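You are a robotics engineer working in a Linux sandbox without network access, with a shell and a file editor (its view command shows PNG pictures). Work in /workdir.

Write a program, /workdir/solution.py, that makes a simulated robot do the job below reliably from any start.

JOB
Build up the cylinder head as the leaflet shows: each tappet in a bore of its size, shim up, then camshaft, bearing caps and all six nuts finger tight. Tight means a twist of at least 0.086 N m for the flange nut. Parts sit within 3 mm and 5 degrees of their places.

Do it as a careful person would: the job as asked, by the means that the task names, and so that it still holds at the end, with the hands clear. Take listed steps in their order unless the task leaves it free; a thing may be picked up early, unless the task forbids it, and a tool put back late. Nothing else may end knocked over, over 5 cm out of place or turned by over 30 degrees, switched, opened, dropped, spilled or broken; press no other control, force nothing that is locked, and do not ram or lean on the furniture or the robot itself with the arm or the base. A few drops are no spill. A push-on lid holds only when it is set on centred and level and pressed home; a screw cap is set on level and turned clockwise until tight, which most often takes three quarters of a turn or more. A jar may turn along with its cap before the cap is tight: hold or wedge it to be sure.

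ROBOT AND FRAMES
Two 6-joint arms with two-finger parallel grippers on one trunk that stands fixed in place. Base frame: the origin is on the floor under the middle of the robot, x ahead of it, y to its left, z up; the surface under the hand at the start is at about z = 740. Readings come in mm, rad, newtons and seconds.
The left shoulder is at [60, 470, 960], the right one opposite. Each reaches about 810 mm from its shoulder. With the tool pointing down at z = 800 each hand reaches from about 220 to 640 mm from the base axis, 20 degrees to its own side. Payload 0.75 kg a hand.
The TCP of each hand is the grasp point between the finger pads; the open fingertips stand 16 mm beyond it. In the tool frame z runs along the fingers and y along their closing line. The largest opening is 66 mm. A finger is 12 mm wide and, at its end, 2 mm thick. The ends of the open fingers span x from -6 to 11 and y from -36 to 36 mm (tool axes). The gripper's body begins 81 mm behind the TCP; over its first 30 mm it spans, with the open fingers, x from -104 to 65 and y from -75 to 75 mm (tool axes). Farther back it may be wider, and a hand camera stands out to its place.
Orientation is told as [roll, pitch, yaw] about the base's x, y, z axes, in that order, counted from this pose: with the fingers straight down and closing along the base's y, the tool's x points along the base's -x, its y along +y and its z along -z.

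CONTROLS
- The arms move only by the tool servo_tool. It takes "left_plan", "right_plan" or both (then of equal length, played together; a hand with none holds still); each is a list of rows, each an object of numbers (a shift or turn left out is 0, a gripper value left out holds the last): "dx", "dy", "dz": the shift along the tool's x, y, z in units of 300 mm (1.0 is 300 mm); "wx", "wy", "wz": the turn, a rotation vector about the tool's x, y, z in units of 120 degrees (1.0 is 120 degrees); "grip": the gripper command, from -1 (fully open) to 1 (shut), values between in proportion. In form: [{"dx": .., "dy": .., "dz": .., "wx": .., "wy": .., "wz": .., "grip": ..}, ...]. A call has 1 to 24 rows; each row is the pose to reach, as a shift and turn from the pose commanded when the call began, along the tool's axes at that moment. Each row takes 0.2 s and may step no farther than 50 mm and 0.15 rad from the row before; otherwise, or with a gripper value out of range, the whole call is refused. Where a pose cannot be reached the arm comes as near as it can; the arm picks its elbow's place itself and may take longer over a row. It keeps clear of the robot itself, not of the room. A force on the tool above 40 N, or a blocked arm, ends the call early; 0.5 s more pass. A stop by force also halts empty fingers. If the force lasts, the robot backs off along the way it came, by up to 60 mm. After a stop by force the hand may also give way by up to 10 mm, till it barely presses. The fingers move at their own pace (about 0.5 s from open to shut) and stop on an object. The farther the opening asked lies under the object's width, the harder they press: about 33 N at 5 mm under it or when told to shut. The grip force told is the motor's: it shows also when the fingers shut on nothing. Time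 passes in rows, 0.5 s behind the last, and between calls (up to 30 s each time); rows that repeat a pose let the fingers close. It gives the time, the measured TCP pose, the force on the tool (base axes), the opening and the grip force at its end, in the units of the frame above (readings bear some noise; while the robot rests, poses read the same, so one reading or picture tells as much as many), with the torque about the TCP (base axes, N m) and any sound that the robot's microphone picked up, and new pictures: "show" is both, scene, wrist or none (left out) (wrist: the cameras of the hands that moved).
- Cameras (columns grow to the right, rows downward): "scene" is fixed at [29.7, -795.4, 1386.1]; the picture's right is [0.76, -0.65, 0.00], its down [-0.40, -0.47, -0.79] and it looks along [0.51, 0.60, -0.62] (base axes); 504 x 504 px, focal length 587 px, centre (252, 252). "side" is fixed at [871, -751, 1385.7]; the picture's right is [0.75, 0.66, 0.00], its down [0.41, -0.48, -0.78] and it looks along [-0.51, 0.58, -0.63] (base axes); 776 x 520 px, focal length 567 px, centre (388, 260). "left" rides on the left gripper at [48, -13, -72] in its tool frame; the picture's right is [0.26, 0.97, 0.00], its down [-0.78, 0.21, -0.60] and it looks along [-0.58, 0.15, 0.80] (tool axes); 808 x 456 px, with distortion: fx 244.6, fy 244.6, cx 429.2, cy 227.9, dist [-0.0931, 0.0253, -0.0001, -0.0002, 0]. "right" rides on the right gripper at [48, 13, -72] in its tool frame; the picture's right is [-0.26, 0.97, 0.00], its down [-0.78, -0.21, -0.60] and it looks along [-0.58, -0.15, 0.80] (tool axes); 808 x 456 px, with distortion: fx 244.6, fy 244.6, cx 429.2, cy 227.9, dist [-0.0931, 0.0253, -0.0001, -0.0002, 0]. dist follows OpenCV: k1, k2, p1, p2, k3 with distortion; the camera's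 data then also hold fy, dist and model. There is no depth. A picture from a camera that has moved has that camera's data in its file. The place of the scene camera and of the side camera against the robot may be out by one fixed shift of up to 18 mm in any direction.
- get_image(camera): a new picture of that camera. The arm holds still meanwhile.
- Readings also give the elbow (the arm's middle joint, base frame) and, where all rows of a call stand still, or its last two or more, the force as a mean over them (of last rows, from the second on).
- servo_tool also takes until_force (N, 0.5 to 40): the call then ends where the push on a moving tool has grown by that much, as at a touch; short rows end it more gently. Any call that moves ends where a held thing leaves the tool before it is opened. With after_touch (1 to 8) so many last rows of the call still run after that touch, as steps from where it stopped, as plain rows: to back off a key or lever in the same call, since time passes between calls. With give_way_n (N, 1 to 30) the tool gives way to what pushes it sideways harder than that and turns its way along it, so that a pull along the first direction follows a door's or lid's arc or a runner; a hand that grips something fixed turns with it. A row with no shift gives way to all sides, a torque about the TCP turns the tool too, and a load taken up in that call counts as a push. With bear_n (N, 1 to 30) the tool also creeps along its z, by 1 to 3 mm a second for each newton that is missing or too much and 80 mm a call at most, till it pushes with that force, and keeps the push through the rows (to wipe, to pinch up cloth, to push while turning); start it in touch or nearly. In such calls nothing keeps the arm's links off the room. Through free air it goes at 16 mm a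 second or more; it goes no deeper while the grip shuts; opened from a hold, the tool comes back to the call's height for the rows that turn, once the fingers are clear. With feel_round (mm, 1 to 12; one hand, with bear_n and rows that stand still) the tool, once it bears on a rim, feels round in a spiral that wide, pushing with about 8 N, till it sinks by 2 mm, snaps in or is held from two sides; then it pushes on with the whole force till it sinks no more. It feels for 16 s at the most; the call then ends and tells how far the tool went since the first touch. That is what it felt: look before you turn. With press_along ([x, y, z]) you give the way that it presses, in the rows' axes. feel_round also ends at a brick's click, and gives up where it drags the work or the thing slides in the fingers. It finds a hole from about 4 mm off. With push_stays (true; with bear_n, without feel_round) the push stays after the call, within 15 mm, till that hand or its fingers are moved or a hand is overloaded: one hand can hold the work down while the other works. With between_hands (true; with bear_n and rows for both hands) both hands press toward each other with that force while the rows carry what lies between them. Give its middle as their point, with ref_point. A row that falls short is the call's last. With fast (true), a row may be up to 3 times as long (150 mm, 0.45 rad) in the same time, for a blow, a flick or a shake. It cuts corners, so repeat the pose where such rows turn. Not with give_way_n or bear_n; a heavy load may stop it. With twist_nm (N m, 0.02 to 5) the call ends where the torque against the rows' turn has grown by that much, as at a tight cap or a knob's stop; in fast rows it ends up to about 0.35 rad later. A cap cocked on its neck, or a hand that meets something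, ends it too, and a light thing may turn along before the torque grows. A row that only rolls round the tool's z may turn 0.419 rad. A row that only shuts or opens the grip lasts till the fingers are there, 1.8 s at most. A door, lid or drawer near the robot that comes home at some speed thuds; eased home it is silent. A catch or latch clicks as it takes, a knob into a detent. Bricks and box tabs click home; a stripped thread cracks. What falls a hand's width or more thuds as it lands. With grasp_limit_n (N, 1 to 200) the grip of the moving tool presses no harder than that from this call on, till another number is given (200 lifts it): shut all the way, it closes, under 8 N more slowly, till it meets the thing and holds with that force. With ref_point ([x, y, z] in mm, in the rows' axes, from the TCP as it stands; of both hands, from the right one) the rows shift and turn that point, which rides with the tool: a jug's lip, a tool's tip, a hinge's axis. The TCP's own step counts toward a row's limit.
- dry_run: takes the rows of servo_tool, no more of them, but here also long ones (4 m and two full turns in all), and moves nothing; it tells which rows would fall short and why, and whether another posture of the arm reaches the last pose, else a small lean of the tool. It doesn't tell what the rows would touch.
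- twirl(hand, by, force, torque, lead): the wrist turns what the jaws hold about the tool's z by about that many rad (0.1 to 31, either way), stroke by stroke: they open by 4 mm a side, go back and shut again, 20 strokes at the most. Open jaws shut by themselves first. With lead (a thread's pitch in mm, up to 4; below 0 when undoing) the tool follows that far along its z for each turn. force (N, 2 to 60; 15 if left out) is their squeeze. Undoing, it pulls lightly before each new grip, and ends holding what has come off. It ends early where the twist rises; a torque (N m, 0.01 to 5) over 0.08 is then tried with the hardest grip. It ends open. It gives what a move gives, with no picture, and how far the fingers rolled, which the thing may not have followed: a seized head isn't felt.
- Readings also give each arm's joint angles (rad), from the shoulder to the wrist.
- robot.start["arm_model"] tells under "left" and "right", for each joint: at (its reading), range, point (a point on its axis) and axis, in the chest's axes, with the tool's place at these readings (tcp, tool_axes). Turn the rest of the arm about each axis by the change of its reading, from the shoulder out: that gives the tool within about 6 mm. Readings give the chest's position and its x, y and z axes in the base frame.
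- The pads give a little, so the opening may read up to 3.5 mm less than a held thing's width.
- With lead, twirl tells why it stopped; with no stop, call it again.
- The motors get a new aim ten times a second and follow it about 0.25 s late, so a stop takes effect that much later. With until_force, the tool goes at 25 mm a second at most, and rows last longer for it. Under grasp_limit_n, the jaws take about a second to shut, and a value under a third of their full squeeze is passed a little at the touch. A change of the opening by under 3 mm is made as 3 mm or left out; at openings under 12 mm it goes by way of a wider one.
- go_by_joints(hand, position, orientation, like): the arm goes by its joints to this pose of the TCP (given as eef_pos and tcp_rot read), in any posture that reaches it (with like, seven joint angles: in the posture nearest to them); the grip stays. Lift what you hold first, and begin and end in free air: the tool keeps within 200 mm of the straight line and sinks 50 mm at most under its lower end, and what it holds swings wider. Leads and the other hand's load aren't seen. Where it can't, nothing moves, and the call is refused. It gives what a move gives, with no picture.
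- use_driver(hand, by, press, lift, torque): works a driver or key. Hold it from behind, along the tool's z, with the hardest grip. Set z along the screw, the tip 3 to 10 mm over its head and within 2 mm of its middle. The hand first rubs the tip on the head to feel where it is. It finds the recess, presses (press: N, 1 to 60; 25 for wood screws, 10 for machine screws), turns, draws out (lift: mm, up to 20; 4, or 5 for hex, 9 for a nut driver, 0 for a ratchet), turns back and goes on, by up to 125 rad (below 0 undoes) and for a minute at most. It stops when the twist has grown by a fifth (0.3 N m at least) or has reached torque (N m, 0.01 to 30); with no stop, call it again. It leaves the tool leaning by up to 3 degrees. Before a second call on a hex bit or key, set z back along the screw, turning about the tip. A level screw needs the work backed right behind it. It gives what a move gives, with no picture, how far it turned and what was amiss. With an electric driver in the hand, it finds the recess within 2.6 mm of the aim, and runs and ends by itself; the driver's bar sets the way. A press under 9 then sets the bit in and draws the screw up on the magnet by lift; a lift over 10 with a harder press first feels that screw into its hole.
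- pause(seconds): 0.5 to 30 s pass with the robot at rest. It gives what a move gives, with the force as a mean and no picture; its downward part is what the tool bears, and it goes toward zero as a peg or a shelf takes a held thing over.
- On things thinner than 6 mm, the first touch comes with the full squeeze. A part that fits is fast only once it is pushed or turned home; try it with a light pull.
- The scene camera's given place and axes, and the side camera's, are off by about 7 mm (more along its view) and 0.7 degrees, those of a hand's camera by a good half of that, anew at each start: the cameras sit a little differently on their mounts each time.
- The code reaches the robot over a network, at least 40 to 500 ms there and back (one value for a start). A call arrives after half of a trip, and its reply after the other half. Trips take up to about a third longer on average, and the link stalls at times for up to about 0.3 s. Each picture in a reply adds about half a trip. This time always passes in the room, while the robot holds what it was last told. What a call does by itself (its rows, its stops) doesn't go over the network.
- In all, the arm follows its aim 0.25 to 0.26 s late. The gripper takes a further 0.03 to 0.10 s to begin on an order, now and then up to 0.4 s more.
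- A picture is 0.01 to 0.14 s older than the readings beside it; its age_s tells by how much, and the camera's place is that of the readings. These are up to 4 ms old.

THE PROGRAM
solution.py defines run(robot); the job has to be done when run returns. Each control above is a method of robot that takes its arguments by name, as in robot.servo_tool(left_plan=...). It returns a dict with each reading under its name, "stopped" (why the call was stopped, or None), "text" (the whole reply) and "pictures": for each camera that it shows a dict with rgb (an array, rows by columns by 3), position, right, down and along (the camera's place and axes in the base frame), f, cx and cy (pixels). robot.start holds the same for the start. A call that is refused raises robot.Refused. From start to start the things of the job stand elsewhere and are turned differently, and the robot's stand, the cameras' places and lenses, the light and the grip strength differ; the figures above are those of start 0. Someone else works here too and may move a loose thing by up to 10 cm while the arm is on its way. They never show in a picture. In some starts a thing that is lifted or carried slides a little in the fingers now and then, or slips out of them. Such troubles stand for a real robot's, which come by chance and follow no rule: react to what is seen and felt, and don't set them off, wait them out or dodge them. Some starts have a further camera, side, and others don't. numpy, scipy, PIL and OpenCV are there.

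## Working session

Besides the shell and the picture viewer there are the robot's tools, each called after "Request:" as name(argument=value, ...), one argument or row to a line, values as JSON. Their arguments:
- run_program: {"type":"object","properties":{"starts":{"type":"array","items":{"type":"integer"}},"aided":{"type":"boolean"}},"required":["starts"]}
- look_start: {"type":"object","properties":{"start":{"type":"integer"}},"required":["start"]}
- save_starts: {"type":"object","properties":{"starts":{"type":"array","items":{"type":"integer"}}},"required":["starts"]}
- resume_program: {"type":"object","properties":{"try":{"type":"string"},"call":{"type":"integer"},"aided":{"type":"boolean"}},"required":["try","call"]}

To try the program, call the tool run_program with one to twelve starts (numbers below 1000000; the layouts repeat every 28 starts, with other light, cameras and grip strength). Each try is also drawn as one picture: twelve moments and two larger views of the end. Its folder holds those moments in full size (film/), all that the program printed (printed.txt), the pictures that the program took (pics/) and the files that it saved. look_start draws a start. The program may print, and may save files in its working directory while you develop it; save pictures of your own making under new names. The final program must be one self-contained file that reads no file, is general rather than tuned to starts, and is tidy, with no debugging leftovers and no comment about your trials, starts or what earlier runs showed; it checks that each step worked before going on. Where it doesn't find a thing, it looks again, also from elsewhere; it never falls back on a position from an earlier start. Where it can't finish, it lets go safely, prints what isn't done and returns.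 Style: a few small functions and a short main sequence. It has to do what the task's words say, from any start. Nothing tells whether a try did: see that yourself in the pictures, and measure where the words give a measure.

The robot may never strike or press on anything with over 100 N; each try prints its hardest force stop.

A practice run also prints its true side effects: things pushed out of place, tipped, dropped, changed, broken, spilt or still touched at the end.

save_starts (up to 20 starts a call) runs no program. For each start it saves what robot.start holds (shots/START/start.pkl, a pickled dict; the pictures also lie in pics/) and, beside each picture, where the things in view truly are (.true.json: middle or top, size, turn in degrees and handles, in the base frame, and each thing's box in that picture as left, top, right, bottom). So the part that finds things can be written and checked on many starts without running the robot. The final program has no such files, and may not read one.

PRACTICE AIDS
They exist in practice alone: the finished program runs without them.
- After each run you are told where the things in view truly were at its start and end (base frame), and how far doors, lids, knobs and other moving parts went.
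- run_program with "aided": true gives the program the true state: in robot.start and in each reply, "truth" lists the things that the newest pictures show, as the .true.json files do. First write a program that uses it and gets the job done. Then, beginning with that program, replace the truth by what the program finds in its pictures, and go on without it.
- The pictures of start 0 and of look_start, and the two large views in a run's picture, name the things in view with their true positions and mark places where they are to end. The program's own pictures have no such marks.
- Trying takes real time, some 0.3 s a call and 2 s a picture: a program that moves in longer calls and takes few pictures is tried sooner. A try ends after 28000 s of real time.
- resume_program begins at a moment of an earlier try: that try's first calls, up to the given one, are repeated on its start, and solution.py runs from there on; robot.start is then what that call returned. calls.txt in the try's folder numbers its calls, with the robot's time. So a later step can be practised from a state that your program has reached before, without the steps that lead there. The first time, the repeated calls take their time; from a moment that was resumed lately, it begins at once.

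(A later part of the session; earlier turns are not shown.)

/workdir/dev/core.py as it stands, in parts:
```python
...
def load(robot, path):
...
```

```bash
cd /workdir && python3 -c "
import pickle,numpy as np
L=pickle.load(open('runs/029_start39/log.pkl','rb'));p=L[0][1]
f=lambda v,m:' '.join(m%x for x in v)
for t,q,e,tau,F,M in L:
    print('%-6s'%t,f((q-p)*1e3,'%5.1f'),'|',f(e*1e3,'%3.0f'),'|',f(tau,'%5.2f'));p=q
"
```

```text
in       0.0   0.0   0.0   0.0   0.0   0.0 |  -2 -64   9   0 -15   0 |  0.40  0.78  2.83 -0.00  2.71 -0.00
mid     -0.5 -10.9  12.6  -2.6  -5.9  -1.6 |   1 -22 -20   3   4   2 | -0.18 -1.63 -2.06  0.03 -1.39 -0.02
same2    0.0   0.0   0.0   0.0   0.0   0.0 |   1 -22 -20   3   4   2 | -0.56 -0.97 -1.64 -0.06 -1.25 -0.03
same2    0.0   0.0   0.0   0.0   0.0   0.0 |   1 -22 -20   3   4   2 |  0.20 -1.08 -1.65  0.10 -1.20 -0.02
same2    0.0   0.0   0.0   0.0   0.0   0.0 |   1 -22 -20   3   4   2 |  0.11 -1.66 -1.93  0.09 -1.23 -0.01
same2    0.0   0.0   0.0   0.0   0.0   0.0 |   1 -22 -20   3   4   2 | -0.18 -2.16 -2.15  0.02 -1.24 -0.04
same2    0.0   0.0   0.0   0.0   0.0   0.0 |   1 -22 -20   3   4   2 |  0.49 -1.49 -1.83  0.18 -1.17 -0.02
same2    0.0   0.0   0.0   0.0   0.0   0.0 |   1 -22 -20   3   4   2 | -0.14 -1.45 -1.80  0.02 -1.20 -0.02
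same2    0.0   0.0   0.0   0.0   0.0   0.0 |   1 -22 -20   3   4   2 | -0.20 -1.95 -2.20  0.06 -1.40 -0.02
same2    0.0   0.0   0.0   0.0   0.0   0.0 |   1 -22 -20   3   4   2 | -0.10 -1.86 -2.12  0.08 -1.34  0.00
same2    0.0   0.0   0.0   0.0   0.0   0.0 |   1 -22 -20   3   4   2 | -0.12 -1.85 -2.05  0.07 -1.28  0.01
same2    0.0   0.0   0.0   0.0   0.0   0.0 |   1 -22 -20   3   4   2 | -0.77 -1.34 -1.65 -0.06 -1.10  0.05
same2    0.0   0.0   0.0   0.0   0.0   0.0 |   1 -22 -20   3   4   2 | -0.15 -1.77 -2.00  0.05 -1.25 -0.02
same2    0.0   0.0   0.0   0.0   0.0   0.0 |   1 -22 -20   3   4   2 | -0.26 -1.24 -1.72 -0.01 -1.22 -0.03
same2    0.0   0.0   0.0   0.0   0.0   0.0 |   1 -22 -20   3   4   2 | -0.06 -1.65 -1.92  0.06 -1.23 -0.01
same2    0.0   0.0   0.0   0.0   0.0   0.0 |   1 -22 -20   3   4   2 | -0.47 -2.07 -2.33 -0.06 -1.48 -0.07
pause    0.0   0.0   0.0   0.0   0.0   0.0 |   1 -22 -20   3   4   2 |  0.17 -2.00 -2.02  0.16 -1.16  0.03
pause    0.0   0.0   0.0   0.0   0.0   0.0 |   1 -22 -20   3   4   2 | -0.51 -1.80 -2.05 -0.02 -1.32  0.00
pause    0.0   0.0   0.0   0.0   0.0   0.0 |   1 -22 -20   3   4   2 | -0.26 -1.81 -2.03  0.03 -1.28 -0.03
pause    0.0   0.0   0.0   0.0   0.0   0.0 |   1 -22 -20   3   4   2 | -0.29 -1.63 -1.93  0.02 -1.24 -0.00
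pause    0.0   0.0   0.0   0.0   0.0   0.0 |   1 -22 -20   3   4   2 | -0.60 -1.18 -1.63 -0.08 -1.17 -0.02
pause    0.0   0.0   0.0   0.0   0.0   0.0 |   1 -22 -20   3   4   2 | -0.07 -1.17 -1.80  0.03 -1.34 -0.03
pause    0.0   0.0  -0.4  -0.1   0.4   0.1 |   1 -23 -19   3   4   2 | -0.76 -1.80 -2.04 -0.07 -1.32 -0.01
pause    0.0   0.0   0.0   0.0   0.0   0.0 |   1 -23 -19   3   4   2 |  0.46 -1.22 -1.73  0.16 -1.21 -0.03
same6    0.0   0.0   0.0   0.0   0.0   0.0 |   1 -23 -19   3   4   2 | -0.72 -1.62 -1.86 -0.05 -1.18  0.00
same6    0.0   0.0   0.0   0.0   0.0   0.0 |   1 -23 -19   3   4   2 | -0.84 -0.88 -1.41 -0.12 -1.08  0.00
same6   -0.7  -0.6  -4.7   1.0   2.2  -1.2 |   1 -22 -15   2   1   3 |  0.43 -1.30 -2.12  0.21 -1.60  0.01
same6    0.0   0.0   0.0   0.0   0.0   0.0 |   1 -22 -15   2   1   3 | -0.64 -2.17 -2.45 -0.02 -1.57  0.01
same6    0.0   0.0   0.0   0.0   0.0   0.0 |   1 -22 -15   2   1   3 | -0.73 -1.73 -2.32 -0.10 -1.67 -0.04
same6    0.0   0.0   0.0   0.0   0.0   0.0 |   1 -22 -15   2   1   3 |  0.12 -1.79 -2.31  0.09 -1.60 -0.05
same6    0.0   0.0   0.0   0.0   0.0   0.0 |   1 -22 -15   2   1   3 | -0.17 -2.38 -2.64  0.08 -1.67 -0.02
same6    0.0   0.0   0.0   0.0   0.0   0.0 |   1 -22 -15   2   1   3 | -0.58 -1.45 -2.07 -0.01 -1.51  0.01
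same1    0.0   0.0   0.0   0.0   0.0   0.0 |   1 -22 -15   2   1   3 | -0.34 -1.35 -1.98  0.03 -1.47  0.02
same1    0.0   0.0   0.0   0.0   0.0   0.0 |   1 -22 -15   2   1   3 |  0.05 -1.70 -2.29  0.14 -1.62  0.01
same1    0.0   0.0   0.0   0.0   0.0   0.0 |   1 -22 -15   2   1   3 |  0.13 -1.78 -2.26  0.16 -1.55  0.01
same1    0.0   0.0   0.0   0.0   0.0   0.0 |   1 -22 -15   2   1   3 | -0.44 -1.25 -2.00 -0.06 -1.53 -0.03
same1    0.0   0.0   0.0   0.0   0.0   0.0 |   1 -22 -15   2   1   3 | -0.04 -2.17 -2.49  0.11 -1.60  0.01
same1    0.0   0.0   0.0   0.0   0.0   0.0 |   1 -22 -15   2   1   3 | -0.30 -1.61 -2.13  0.06 -1.49  0.03
same1    0.0   0.0   0.0   0.0   0.0   0.0 |   1 -22 -15   2   1   3 | -0.39 -1.44 -2.09 -0.01 -1.55 -0.01
same1    0.0   0.0   0.0   0.0   0.0   0.0 |   1 -22 -15   2   1   3 |  0.10 -1.82 -2.33  0.12 -1.59 -0.03
j4+1     1.3   1.9   8.7  -3.2   2.4   5.0 |  -1 -35 -16   3   7  -5 |  0.27  0.85  2.31 -0.03  2.06  0.02
j4+1    -0.0  -1.0   3.1  -3.3  12.2  -0.0 |   0 -32 -10   3  -3   0 | -0.01 -1.23 -1.43  0.10 -0.90  0.03
j4+1    -0.5   3.9   2.2  -1.8   5.8   0.9 |   1 -37  -9   2   3  -1 |  0.48  0.30  1.30  0.05  1.30  0.02
j4+1     0.0  -0.8   4.6  -2.3   5.3   0.1 |  -0 -32 -12   2   4  -0 |  0.08 -0.46 -0.08  0.08  0.20  0.05
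j4-1    -0.1  -1.2   8.0   2.7 -15.4  -3.7 |   0 -32 -15  -3   2   4 |  0.13  0.33  0.76 -0.00  0.62 -0.00
j4-1     0.2  -1.2  -6.2  -0.5  -0.9  -0.3 |  -0 -32  -1   1 -12   0 | -0.83 -1.93 -2.17 -0.05 -1.38 -0.01
j4-1    -0.3   0.3  -6.9  -1.5  -0.2  -1.2 |   0 -34  -0   2 -13   1 |  0.30 -1.15 -1.77  0.14 -1.36  0.01
j4-1     0.8   0.6   1.4   0.4 -14.9  -1.7 |  -1 -34  -8  -0   2   2 |  0.30  1.10  2.21 -0.00  1.80  0.01
j4+1    -0.4   1.3   7.0  -0.9   3.7  -0.8 |   0 -35 -14   1   5   1 |  0.45  0.47  1.49 -0.02  1.38 -0.04
j4-1     0.3  -0.2   0.6  -0.9 -12.6  -0.3 |  -0 -33  -8   1  -0   0 |  0.27  1.21  2.28  0.03  1.81  0.04
j4+1     0.2   0.2  -1.0  -2.4   7.6   0.4 |  -0 -34  -6   2   1  -0 |  0.12  0.47  1.13  0.00  1.07  0.03
j4-1    -0.8  -1.5   3.3   1.2  -4.2  -3.5 |   1 -32 -10  -1  -9   3 |  0.00 -1.95 -2.06  0.05 -1.28 -0.04
j0+1     3.0   2.7  10.7  -2.7  -9.3   0.3 |   1 -36 -18   3   7  -0 |  0.58  1.01  2.46  0.00  2.07 -0.00
j0+1     2.5   0.8   5.5  -2.0  -4.6   2.7 |   2 -34 -12   2   3  -3 |  0.85  0.68  2.01  0.07  1.74  0.00
j0+1     1.9   1.9   4.4  -0.6  -6.5   1.0 |   3 -35 -11   1   5  -1 |  0.25  0.42  1.89 -0.06  1.70 -0.00
j0+1     3.0  -1.3   6.9  -1.0  -8.4   1.0 |   2 -32 -14   1   6  -1 |  0.72  0.36  1.83  0.02  1.67 -0.05
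j0-1    -3.6   1.1  -2.3   4.8   2.5  -6.4 |  -1 -34  -5  -5  -4   6 |  0.21  0.29  0.94  0.03  0.79  0.03
j0-1    -2.5  -2.9   6.6   1.1  -5.7  -1.2 |  -2 -30 -14  -1   4   1 | -0.20  0.03  0.53 -0.06  0.49 -0.01
j0-1    -3.1   0.5  -1.9   2.3   2.0  -3.6 |  -1 -34  -5  -2  -4   4 | -0.50 -0.50 -0.19 -0.06  0.01  0.00
j0-1    -2.7   0.6  -1.1   2.1   1.0  -3.3 |  -2 -34  -6  -2  -3   3 |  0.44 -1.24 -0.89  0.18 -0.32 -0.01
j0+1     4.1  -0.7   1.6  -3.2  -1.7   5.0 |   0 -33  -9   3  -0  -5 |  0.39 -0.26  0.34  0.05  0.44 -0.00
j0-1    -2.4   1.9  -3.6   1.8   2.1  -2.7 |  -2 -35  -3  -2  -4   3 |  0.16 -0.88 -0.57  0.12 -0.16  0.00
j0+1     2.0  -1.3   2.5  -1.4  -1.5   2.2 |   3 -32  -9   1  -0  -2 |  0.63  0.75  1.36  0.02  1.01 -0.02
j0-1    -3.6   0.1  -0.6   2.9   1.1  -4.5 |  -1 -33  -6  -3  -3   5 |  0.06 -0.76 -0.25  0.08  0.09  0.02
j3+1     0.7  -4.3  -5.7   2.9   4.3   3.0 |  -1 -29  -1   7  -6  -3 |  0.06 -1.02 -1.90  0.20 -1.45  0.08
j3+1    -0.6   3.6  -9.7   4.3   9.8  -0.2 |   1 -37   3   6 -12   0 |  0.13 -0.31  0.42  0.04  0.54  0.02
j3+1     0.0   0.0   0.0   0.0   0.0   0.0 |   0 -33  -7  10  -2   0 | -0.11 -0.49  0.04 -0.01  0.26 -0.00
j3+1     0.0   0.0   0.0   0.0   0.0   0.0 |   0 -33  -7  10  -2   0 |  0.42  0.40  0.59  0.10  0.42  0.06
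j3-1    -0.2  -0.5   0.7  -5.5  -0.1  -1.0 |   0 -33  -8  -5  -2   1 |  0.24 -0.28  0.91 -0.03  1.07 -0.02
j3-1     0.1   0.3  -1.9 -10.0  -0.5   0.9 |  -0 -34  -5   0  -2  -1 |  0.29  0.71  1.44 -0.04  1.19 -0.02
j3-1    -1.0   1.4  -3.4  -4.9   3.1  -2.7 |   1 -35  -4  -5  -5   3 |  0.53  0.56  1.21 -0.01  1.00 -0.05
j3-1     1.3  -2.8   6.0 -10.2  -4.9   4.2 |  -1 -31 -13   0   3  -4 |  0.06  0.11  0.99 -0.10  0.96 -0.04
j3+1     0.0   0.0   0.0   0.0   0.0   0.0 |   0 -33  -7  10  -2  -0 |  0.21 -0.65 -0.18  0.09  0.11 -0.01
j3-1    -0.6   2.5  -4.9  -6.1   3.3  -0.8 |   1 -36  -2  -4  -5   1 |  0.71  0.29  1.16  0.04  1.07 -0.06
j3+1     0.2  -4.0 -11.6   2.1   9.3   2.4 |  -0 -29   5   8 -11  -2 | -0.24 -1.15 -2.12  0.10 -1.67  0.06
j3-1    -0.1   3.4  -4.7  -6.1   4.5  -0.4 |   0 -37  -2  -4  -7   0 |  0.50  0.63  2.01 -0.01  1.79 -0.05
j1+1    -0.3  -0.1   6.6   1.9  -4.7  -1.7 |   0  -7 -14  -2   3   2 | -1.01  0.30 -0.74 -0.17 -0.94  0.03
j1+1    -0.2   5.7  -4.3  -0.2   4.2  -0.6 |   0 -13  -3   0  -6   1 | -0.61 -1.54 -2.85 -0.07 -2.25 -0.04
j1+1     0.5   0.8   6.5  -0.1  -4.9   0.6 |  -0  -8 -14   0   3  -1 |  0.01  1.48  1.44 -0.10  0.74 -0.01
j1+1     0.2  -0.3  11.9  -0.3 -11.8   0.4 |  -0  -7 -19   0  10  -0 |  0.28  1.85  1.66 -0.03  0.81 -0.03
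j1+1    -0.3   0.6  12.1   0.7 -10.7  -2.8 |   0  -8 -19  -1   9   3 | -0.02  1.38  1.37 -0.05  0.70 -0.00
j1+1    -0.7   4.3  -2.0   1.3   4.6  -3.8 |   1 -11  -5  -1  -7   4 |  0.12 -1.11 -2.68  0.10 -2.22 -0.02
j1+1     0.8   3.5   2.1  -2.5  -3.9   3.4 |  -1 -10  -9   3   2  -3 |  0.19  1.26  1.37  0.01  0.78  0.06
j1+1     0.0   6.9  -6.1  -1.8   4.9  -1.0 |  -0 -14  -1   2  -7   1 | -0.55 -1.33 -2.81 -0.03 -2.28 -0.01
j1+1    -0.1   0.6  -1.5  -0.1   0.9   0.1 |   0  -8  -5   0  -3  -0 | -0.17  0.49 -0.45 -0.02 -0.77  0.04
j1+1     0.0   0.0   0.3   0.0  -0.3  -0.1 |  -0  -7  -7  -0  -2   0 |  0.21  1.09 -0.04  0.03 -0.59  0.02
```

```bash
cd /workdir && wc -l src/*.py && ls dev && nproc && free -g
```

```text
   95 src/1_geometry.py
  266 src/2_shapes.py
  169 src/3_vision.py
  327 src/4_arm.py
   96 src/5_parts.py
  146 src/6_plan.py
  403 src/7_job.py
 1502 total
__pycache__
base.py
br.sh
build.py
bundle.py
cal1.py
cal2.py
core.py
dbg.py
dt.sh
ed.py
f1.py
f2.py
f3.py
feas.py
fingerfit.py
geo.py
go.sh
h1.py
headfit.py
j1.py
kin.py
lab.py
layouts.py
m1.py
m10.py
m2.py
m3.py
m4.py
m5.py
m6.py
m7.py
m8.py
m9.py
mosaic.py
p1.py
p2.py
p3.py
p4.py
p5.py
p6.py
p7.py
py
res.sh
sheet.py
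st.sh
tb.sh
tr.sh
vis.py
vw.py
w1.py
w2.py
w3.py
w4.py
w5.py
x1.py
x2.py
x3.py
x4.py
x5.py
x6.py
x7.py
x8.py
x9.py
xarm.py
y1.py
y2.py
y3.py
y4.py
y5.py
zoom.py
2
               total        used        free      shared  buff/cache   available
Mem:               3           0           3           0           0           3
Swap:              0           0           0
```

```bash
cd /workdir && cat src/1_geometry.py src/4_arm.py
```

```text
"""Builds up the cylinder head: tappets, camshaft, bearing caps and nuts.

The hand cameras match the edges of simple models of the parts. The bolted head
serves as a gauge by which both arms learn the errors of their joints.
Lengths are in mm and angles in rad; a pose is a 4 x 4 matrix.
"""
import contextlib
import functools
import itertools
from collections import namedtuple

import cv2
import numpy as np
from scipy.spatial.transform import Rotation

X, Y, Z = np.eye(3)
DEG, SIXTH = np.pi / 180, np.pi / 3
DOWN = np.diag([-1.0, 1.0, -1.0, 1.0])


class Trouble(Exception):
    """A step that did not work."""


class Missing(Trouble):
    """A part that is nowhere to be seen."""


# ---------------------------------------------------------------- geometry

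def length(v):
    return np.sqrt(np.einsum("...i,...i", v, v))


def unit(v):
    return v / (length(v)[..., None] + 1e-12)


def pose(rotation, position):
    result = np.eye(4)
    result[:3, :3], result[:3, 3] = rotation, position
    return result


def shift(vector):
    return pose(np.eye(3), vector)


def turn(vector):
    return pose(cv2.Rodrigues(np.array(vector, float))[0], 0)


def from_six(six):
    return shift(six[3:]) @ turn(six[:3])


def to_six(frame):
    return np.r_[Rotation.from_matrix(frame[:3, :3]).as_rotvec(), frame[:3, 3]]


def inverse(frame):
    return pose(frame[:3, :3].T, -frame[:3, :3].T @ frame[:3, 3])


def carried(frame, points):
    """Where the points lie that ride with a frame, or with each of many frames."""
    origin = frame[:3, 3] if frame.ndim == 2 else frame[:, None, :3, 3]
    return np.asarray(points, float) @ np.swapaxes(frame[..., :3, :3], -1, -2) + origin


def apart(one, other):
    """By what angle and how far two poses differ."""
    return length(to_six(inverse(one) @ other).reshape(2, 3))


def heading(frame):
    return np.arctan2(frame[1, 0], frame[0, 0])


def lean(frame):
    return np.arccos(np.clip(frame[..., 2, 2], -1, 1))


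def upright(position, yaw=0.0):
    return shift(position) @ turn(yaw * Z)


def raised(frame, height):
    return shift(height * Z) @ frame


def pointing(azimuth, tilt, skew=0.0):
    """Tool axes with the fingers down, then swung out towards the azimuth by the tilt."""
    return turn(azimuth * Z) @ turn(skew * X) @ turn(-tilt * Y) @ DOWN


# ---------------------------------------------------------------- arms

UPPER_ARM, FOREARM, HAND = np.array([59.55, 0.0, 300.0]), 300.0, 199.8
EASY_REACH, FULL_REACH = 585.0, 600.0
JOINT_AXES = (Z, Y, Y, Z, Y, Z)
LOWEST = np.array([-2.9, -1.7, 0.42, -2.9, 0.25, -2.9])
HIGHEST = np.array([2.9, 1.21, 3.0, 2.9, 2.1, 2.9])
ARM_WEIGHTS, SHOULDER_LIFTS = np.array([20.4, 11.9, 3.9]), 12.2
OFFSET_SPREAD = np.array([1.5, 0.6, 0.8, 3.0, 1.5, 2.5]) * DEG


def links(shoulder, angles):
    """The frames of the six joints, and last that of the tool."""
    frames = [shift(shoulder)]
    for angle, axis, arm in zip(angles, JOINT_AXES, (0, 0, UPPER_ARM, 0, FOREARM * Z, 0)):
        frames.append(frames[-1] @ shift(arm) @ turn(angle * axis))
    return frames[1:] + [frames[-1] @ shift(HAND * Z)]


def joint_rates(shoulder, angles, point):
    """How the tool turns and how its point shifts with each joint."""
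    frames = links(shoulder, angles)
    axes = np.array([frame[:3, :3] @ axis for frame, axis in zip(frames, JOINT_AXES)])
    return np.c_[axes, np.cross(axes, [point - frame[:3, 3] for frame in frames[:6]])].T


def joint_angles(shoulder, tool):
    """The joint angles for one tool pose or many; the elbow comes out straight where it is out of reach."""
    wrist = tool[..., :3, 3] - HAND * tool[..., :3, 2] - shoulder
    upper, crank = length(UPPER_ARM), np.arctan2(UPPER_ARM[0], UPPER_ARM[2])
    bend = np.arccos(np.clip((length(wrist) ** 2 - upper ** 2 - FOREARM ** 2) / (2 * upper * FOREARM), -1, 1))
    waist = np.arctan2(wrist[..., 1], wrist[..., 0])
    lift = (np.arctan2(length(wrist[..., :2]), wrist[..., 2])
            - np.arctan2(FOREARM * np.sin(bend), upper + FOREARM * np.cos(bend)) - crank)
    forearm = Rotation.from_euler("ZY", np.stack([waist, lift + bend + crank], -1))
    rest = forearm.inv().as_matrix() @ tool[..., :3, :3]
    return np.stack([waist, lift, bend + crank, np.arctan2(rest[..., 1, 2], rest[..., 0, 2]), lean(rest),
                     np.arctan2(rest[..., 2, 1], -rest[..., 2, 0])], -1)


def camera_pose(picture):
    axes = np.transpose([picture["right"], picture["down"], picture["along"]])
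    return pose(Rotation.from_matrix(axes).as_matrix(), picture["position"])


class Arm:
    """One arm. Its poses are true ones: the readings, corrected by the joints' learnt offsets."""

    def __init__(self, robot, side):
        self.robot, self.side = robot, side
        self.way = 1 if side == "left" else -1
        self.shoulder = np.array([60.0, 470.0 * self.way, 960.0])
        self.offsets, self.weight = np.zeros(6), 0.0
        self.load = self.hold = self.grasp = None
        self.parking = shift([330, 430 * self.way, 1030]) @ pointing(0, 20 * DEG)
        self.read(robot.start)
        self.command, self.astray = self.reading, False
        self.mount = inverse(self.reading) @ camera_pose(robot.start["pictures"][side])

    def read(self, reply):
        rotation = Rotation.from_euler("xyz", reply[self.side + "_tcp_rot"]).as_matrix()
        self.reading = pose(rotation, reply[self.side + "_eef_pos"]) @ DOWN
        self.motors = joint_angles(self.shoulder, self.reading)
        self.opening = reply[self.side + "_grip_width"]
        self.reply = reply
        if self.load:
            self.load.frame = self.tool @ inverse(self.grasp)

    @property
    def tool(self):
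        return links(self.shoulder, self.motors + self.offsets)[-1]

    @property
    def lag(self):
        return joint_angles(self.shoulder, self.command) - self.motors

    def motors_for(self, tool):
        return joint_angles(self.shoulder, tool) - self.offsets

    def room(self, tool):
        """How far the joints stay from their limits in this pose; below zero it is out of reach."""
        motors = self.motors_for(tool)
        return np.minimum(motors - LOWEST, HIGHEST - motors).min(-1)

    def drawn_in(self, tool, reach=FULL_REACH):
        """The pose, brought as much nearer to the shoulder as the wrist needs to be within that reach."""
        wrist = tool[:3, 3] - HAND * tool[:3, 2] - self.shoulder
        excess = length(wrist[:2]) - np.sqrt(reach ** 2 - wrist[2] ** 2)
        return shift(-max(excess, 0) * unit(wrist * [1, 1, 0])) @ tool

    def torque(self, motors):
        """The N m that upper arm, forearm, hand and load put on the shoulder."""
        frames = links(self.shoulder, motors)
        reaches = np.diff([frame[:3, 3] @ frames[0][:3, 0] for frame in frames[::2]])
        return reaches @ (ARM_WEIGHTS + self.weight) / 1000

    def leads(self, motors):
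        """By how much the joints' commands have to lead them: to bear arm and load, and to overcome friction."""
        torque = self.torque(motors)
        sag, friction = [0, -3.46 * torque, -7 - self.weight / 3, 0, -2, 0], [3, 13.3 + 1.05 * torque, 10, 5, 6, 5]
        return np.array([sag, friction]) / 1000

    def spared(self, path):
        """The path as the arm can go it: where the shoulder is too weak to rise, the elbow lifts the hand outward."""
        result = [self.motors]
        for motors in path:
            if motors[1] < result[-1][1] and self.torque(motors) > SHOULDER_LIFTS:
                *_, wrist, tool = links(self.shoulder, motors)
                forearm = (wrist - links(self.shoulder, [motors[0], *result[-1][1:]])[2])[:3, 3]
                outward = np.sqrt(FOREARM ** 2 - forearm[2] ** 2) - length(forearm[:2])
                motors = joint_angles(self.shoulder, shift(outward * unit(forearm * [1, 1, 0])) @ tool)
            result.append(motors)
        return np.array(result[1:])

    def send(self, commands, openings=None):
        """Plays a row for each commanded pose, and more rows where a step is too long."""
        plan, last = [], self.command
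        for command, opening in zip(commands, openings or itertools.repeat(None)):
            step = to_six(inverse(last) @ command)
            count = 1 + int(max(length(step[:3]) / 0.145, length(step[3:]) / 48))
            plan += [(last @ from_six(step * (index + 1) / count), opening) for index in range(count)]
            last = command
        while plan:
            rows = []
            for frame, opening in plan[:24]:
                step = to_six(inverse(self.command) @ frame) / np.repeat([120 * DEG, 300], 3)
                rows.append(dict(zip(("wx", "wy", "wz", "dx", "dy", "dz"), step.tolist())))
                if opening is not None:
                    rows[-1]["grip"] = float(np.clip(1 - opening / 33, -1, 1))
            self.read(self.robot.servo_tool(**{self.side + "_plan": rows}))
            self.command, plan = frame, plan[24:]
            trace("send", self.side, len(rows), "at", self.tool[:3, 3].round(1), "e", (self.lag * 1000).round(), "q", (self.motors * 1000).round(), "w", self.opening, "F", self.reply[self.side + "_wrist_force"], self.reply["stopped"] or "", level=2) #D
            if self.reply["stopped"]:
                self.command, self.astray = self.reading, True
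                raise Trouble(self.reply["stopped"])

    def follow(self, path, openings=None):
        """Runs through motor angles; each command leads its joint by what gravity and friction take."""
        if np.any(path < LOWEST - 0.4) or np.any(path > HIGHEST + 0.4):
            raise Trouble("the way is out of reach")
        path = np.clip(self.spared(path), LOWEST - 0.08, HIGHEST + [0.08, 0, 0.08, 0.08, 0.08, 0.08])
        commands, way = [], 0
        for motors, step in zip(path, np.diff([self.motors, *path], axis=0)):
            way = np.clip(step / 0.001, -1, 1) if step.any() else way
            sag, friction = self.leads(motors)
            commands.append(links(self.shoulder, motors + sag + way * friction)[-1])
        self.send(commands, openings)

    def arc(self, start, end):
        """The motor angles on the way from one pose to another when all joints turn evenly."""
        start, end = self.motors_for(start), self.motors_for(end)
        count = 1 + int(max(np.abs(end - start) / [0.07, 0.02 if self.weight else 0.07, 0.1, 0.12, 0.12, 0.13]))
        return np.linspace(start, end, count + 1)[1:]

    def line(self, start, end, pace):
        """The motor angles on the straight way from one pose to another, so many mm apart."""
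        step = to_six(inverse(start) @ end)
        count = 1 + int(max(length(step[3:]), 200 * length(step[:3])) / pace)
        parts = np.linspace(0, 1, count + 1)[1:]
        return self.motors_for(np.array([self.drawn_in(start @ from_six(step * part)) for part in parts]))

    def folding(self, aside, slope, lift):
        """The motor angles while the arm swings aside, folds the hand in under the forearm and slowly rises."""
        waist, roll = self.motors[0] + aside, np.copysign(np.pi / 2, self.motors[5])
        swung = [waist, *self.motors[1:5], roll]
        low, high = ([waist, angle, np.pi / 2 + slope - angle, 0, HIGHEST[4], roll] for angle in (self.motors[1], lift))
        return np.r_[np.linspace(self.motors, swung, 16), np.linspace(swung, low, 12), np.linspace(low, high, 32)]

    def swing(self, tool):
        self.follow(self.arc(self.tool, tool))

    def slide(self, tool, pace=6.0):
        self.follow(self.line(self.tool, tool, pace))

    def jump(self, tool):
        """Goes to a pose by the robot's own means, after which the commanded pose is known."""
        motors, = self.spared([self.motors_for(tool)])
        target = links(self.shoulder, motors + self.leads(motors)[0])[-1]
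        angles = Rotation.from_matrix((target @ DOWN)[:3, :3]).as_euler("xyz")
        like = np.insert(motors * np.where([1, 0, 0, 1, 0, 1], -self.way, 1), 2, 0)
        try:
            self.read(self.robot.go_by_joints(hand=self.side, position=target[:3, 3].tolist(),
                                              orientation=angles.tolist(), like=like.tolist()))
        except self.robot.Refused as refusal:
            raise Trouble(refusal) from None
        self.astray = bool(self.reply["stopped"])
        self.command = self.reading if self.astray else target

    def grip(self, opening, rows=1):
        self.send([self.command] * rows, [opening] * rows)

    def let_go(self, opening):
        """Stops pressing and bearing, then opens the fingers."""
        self.load, self.weight = None, 0.0
        self.follow(np.array([self.motors] * 4), [None, None, opening, opening])

    def slack(self):
        """The lags between which the joints stick."""
        sag, friction = self.leads(self.motors)
        return np.array([np.minimum(sag - friction, self.lag), np.maximum(sag + friction, self.lag)])

    def nudge(self, miss, point, slack):
        """Shifts a point of the tool by a little, taking up the slack, which is put right by what happens."""
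        rates = joint_rates(self.shoulder, self.motors + self.offsets, carried(self.tool, point))
        response, step, before = np.linalg.inv(rates)[:, 3:], np.zeros(3), self.motors
        for _ in range(20):
            lag = self.lag + response @ step
            step += 0.5 * (miss - rates[3:] @ (lag - np.clip(lag, *slack)))
        lag = self.lag + response @ step * min(1, (4 + length(miss)) / length(step))
        self.send([links(self.shoulder, self.motors + np.maximum(lag, -0.1))[-1]] * 2)
        slack[0] = np.where(self.motors < before - 0.001, self.lag, np.minimum(slack[0], self.lag))
        slack[1] = np.where(self.motors > before + 0.001, self.lag, np.maximum(slack[1], self.lag))

    def centre(self, goal, point, within):
        """Brings a point of the tool over the goal."""
        slack = self.slack()
        for _ in range(5):
            miss = goal - carried(self.tool, point)
            trace("centre", miss, level=1) #D
            if length(miss[:2]) < within or miss[2] > 1.5:
                break
            self.nudge(np.clip(miss, [-9, -9, -2], [9, 9, 0]), point, slack)

    def lower(self, goal, point, guided=0.0):
        """Lowers a point of the tool to the goal, or till it rests on something.

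        Over the last stretch the part is guided: there it doesn't steer, and on the guide's rim it feels round.
        """
        slack, push, aside, feels = self.slack(), 0.0, 0, 0
        height = carried(self.tool, point)[2] - goal[2]
        while height > 0.5:
            step, steering = min(height, 2 if height > guided - 4 else 5), height > guided - min(3.5, 0.45 * guided)
            if guided and steering and height < guided + 4 and push > 4 + 0.7 * self.weight and feels < 20:
                feels += 1
                step, aside = 0.4, 0.45 * np.sqrt(feels) * turn(2.4 * feels * Z)[:3, 0]
            elif push > 9 + self.weight:
                break
            miss = np.clip(goal + aside - carried(self.tool, point), -2, 2) * steering
            self.nudge(np.r_[miss[:2], -step], point, slack)
            before, height = height, carried(self.tool, point)[2] - goal[2]
            push = max(push + step - (before - height), 0) if before - height < 1.2 else push / 2
            trace("lower", carried(self.tool, point) - goal, "push", float(push), feels, level=1) #D

    def stroke(self, nut, hold, start, end):
        """The motor angles while the hand turns clockwise about a nut, from one angle to another."""
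        angles = np.linspace(start, end, 2 + int(abs(end - start) / 0.135))[1:]
        return self.motors_for(np.array([nut @ turn(-angle * Z) @ hold for angle in angles]))

    def ratchet(self, nut, hold, feeling):
        """Opens, goes back, shuts and turns a nut by a sixth; when feeling, tells whether it stayed put."""
        back = [*self.stroke(nut, hold, SIXTH, SIXTH)] * 2 + [*self.stroke(nut, hold, SIXTH, 0)]
        ahead = back[-1:] * 2 + ([] if feeling else [*self.stroke(nut, hold, 0, SIXTH)])
        self.follow(np.array(back + ahead), [None, 24] + [None] * (len(back) - 1) + [0] + [None] * len(ahead))
        narrowest = self.opening
        for start in np.arange(3 * feeling) * SIXTH / 3:
            self.follow(self.stroke(nut, hold, start, start + SIXTH / 3))
            narrowest = min(narrowest, self.opening)
            trace("fine", self.opening, self.reply[self.side + "_moment"], level=1) #D
            if self.opening > narrowest + 0.7:
                return True
        return False

    def bearing(self, point):
        return np.arctan2(*(point - self.shoulder)[1::-1])

    def vantage(self, target, distance, tilt=25 * DEG, swerve=0.0, spin=0.0):
        """A pose that shows the target from that far, or from as near as the arm reaches."""
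        for lower in np.arange(0, 1, 0.05):
            tool = pointing(self.bearing(target) + swerve, tilt - lower) @ turn(spin * Z)
            tool = shift(target - carried(tool, self.mount[:3, 3] + distance * unit(Z - 0.3 * X))) @ tool
            tool = self.drawn_in(tool, EASY_REACH)
            if self.room(tool) > 0.05:
                return tool
        raise Trouble("no place to look from")

    def view(self):
        picture = self.robot.get_image(camera=self.side)["pictures"][self.side]
        return View(picture, self.tool @ self.mount, [(finger_shape(self.opening), self.tool)])

    def find_mount(self):
        """Learns how the camera sits on the hand from the outlines of the fingers."""
        sights = []
        for opening in (30, 66):
            self.grip(opening, 2)
            view = self.view()
            view.camera, view.blinds = self.mount, []
            sights.append((view, finger_shape(self.opening)))
        match = best(fit(sights, shift(offset), [0.01, 0.01, 0.01, 4, 4, 4], (16, 8, 4, 2, 2))
                     for offset in 4 * np.r_[np.eye(3), -np.eye(3)])
        trace("mount", self.side, to_six(match.frame), match[:2]) #D
        self.mount = inverse(match.frame) @ self.mount


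class Gauge:
    """Finds the head's place and the offsets of both arms' joints from all sights of the head."""

    def __init__(self, arms, head):
        self.arms, self.head, self.sights = arms, head, []

    def add(self, arm, seen):
        self.sights.append((arm, arm.motors, inverse(arm.tool) @ seen))
        for _ in range(3 if len(self.sights) < 12 else 1):
            self.refine()

    def refine(self):
        stiffness = 1 / np.r_[OFFSET_SPREAD, OFFSET_SPREAD, 1, 300, 300, 3] ** 2
        matrix = np.diag(stiffness)
        pull = -stiffness * np.r_[self.arms[0].offsets, self.arms[1].offsets, 0, 0, 0, self.head[2, 3] - DECK]
        for arm, motors, seen in self.sights:
            tool = links(arm.shoulder, motors + arm.offsets)[-1]
            point, error = tool[:3, 3], self.head @ inverse(tool @ seen)
            miss = np.r_[to_six(error)[:3], carried(error, point) - point]
            rates, first = np.zeros((6, 16)), 6 * self.arms.index(arm)
            rates[:, first:first + 6] = joint_rates(arm.shoulder, motors + arm.offsets, point)
            rates[:, 12] = -np.r_[Z, np.cross(Z, point - self.head[:3, 3])]
            rates[3:, 13:] = -np.eye(3)
            weights = 1 / (np.repeat([0.15 * DEG, 0.5], 3) * max(1, length(seen[:3, 3]) / 150)) ** 2
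            if len(self.sights) > 8:
                weights /= 1 + miss ** 2 @ weights / 30
            matrix += rates.T * weights @ rates
            pull += rates.T * weights @ miss
        step = np.linalg.solve(matrix, pull)
        for arm, change in zip(self.arms, (step[:6], step[6:12])):
            arm.offsets = arm.offsets + change
        self.head = upright(self.head[:3, 3] + step[13:], heading(self.head) + step[12])
```

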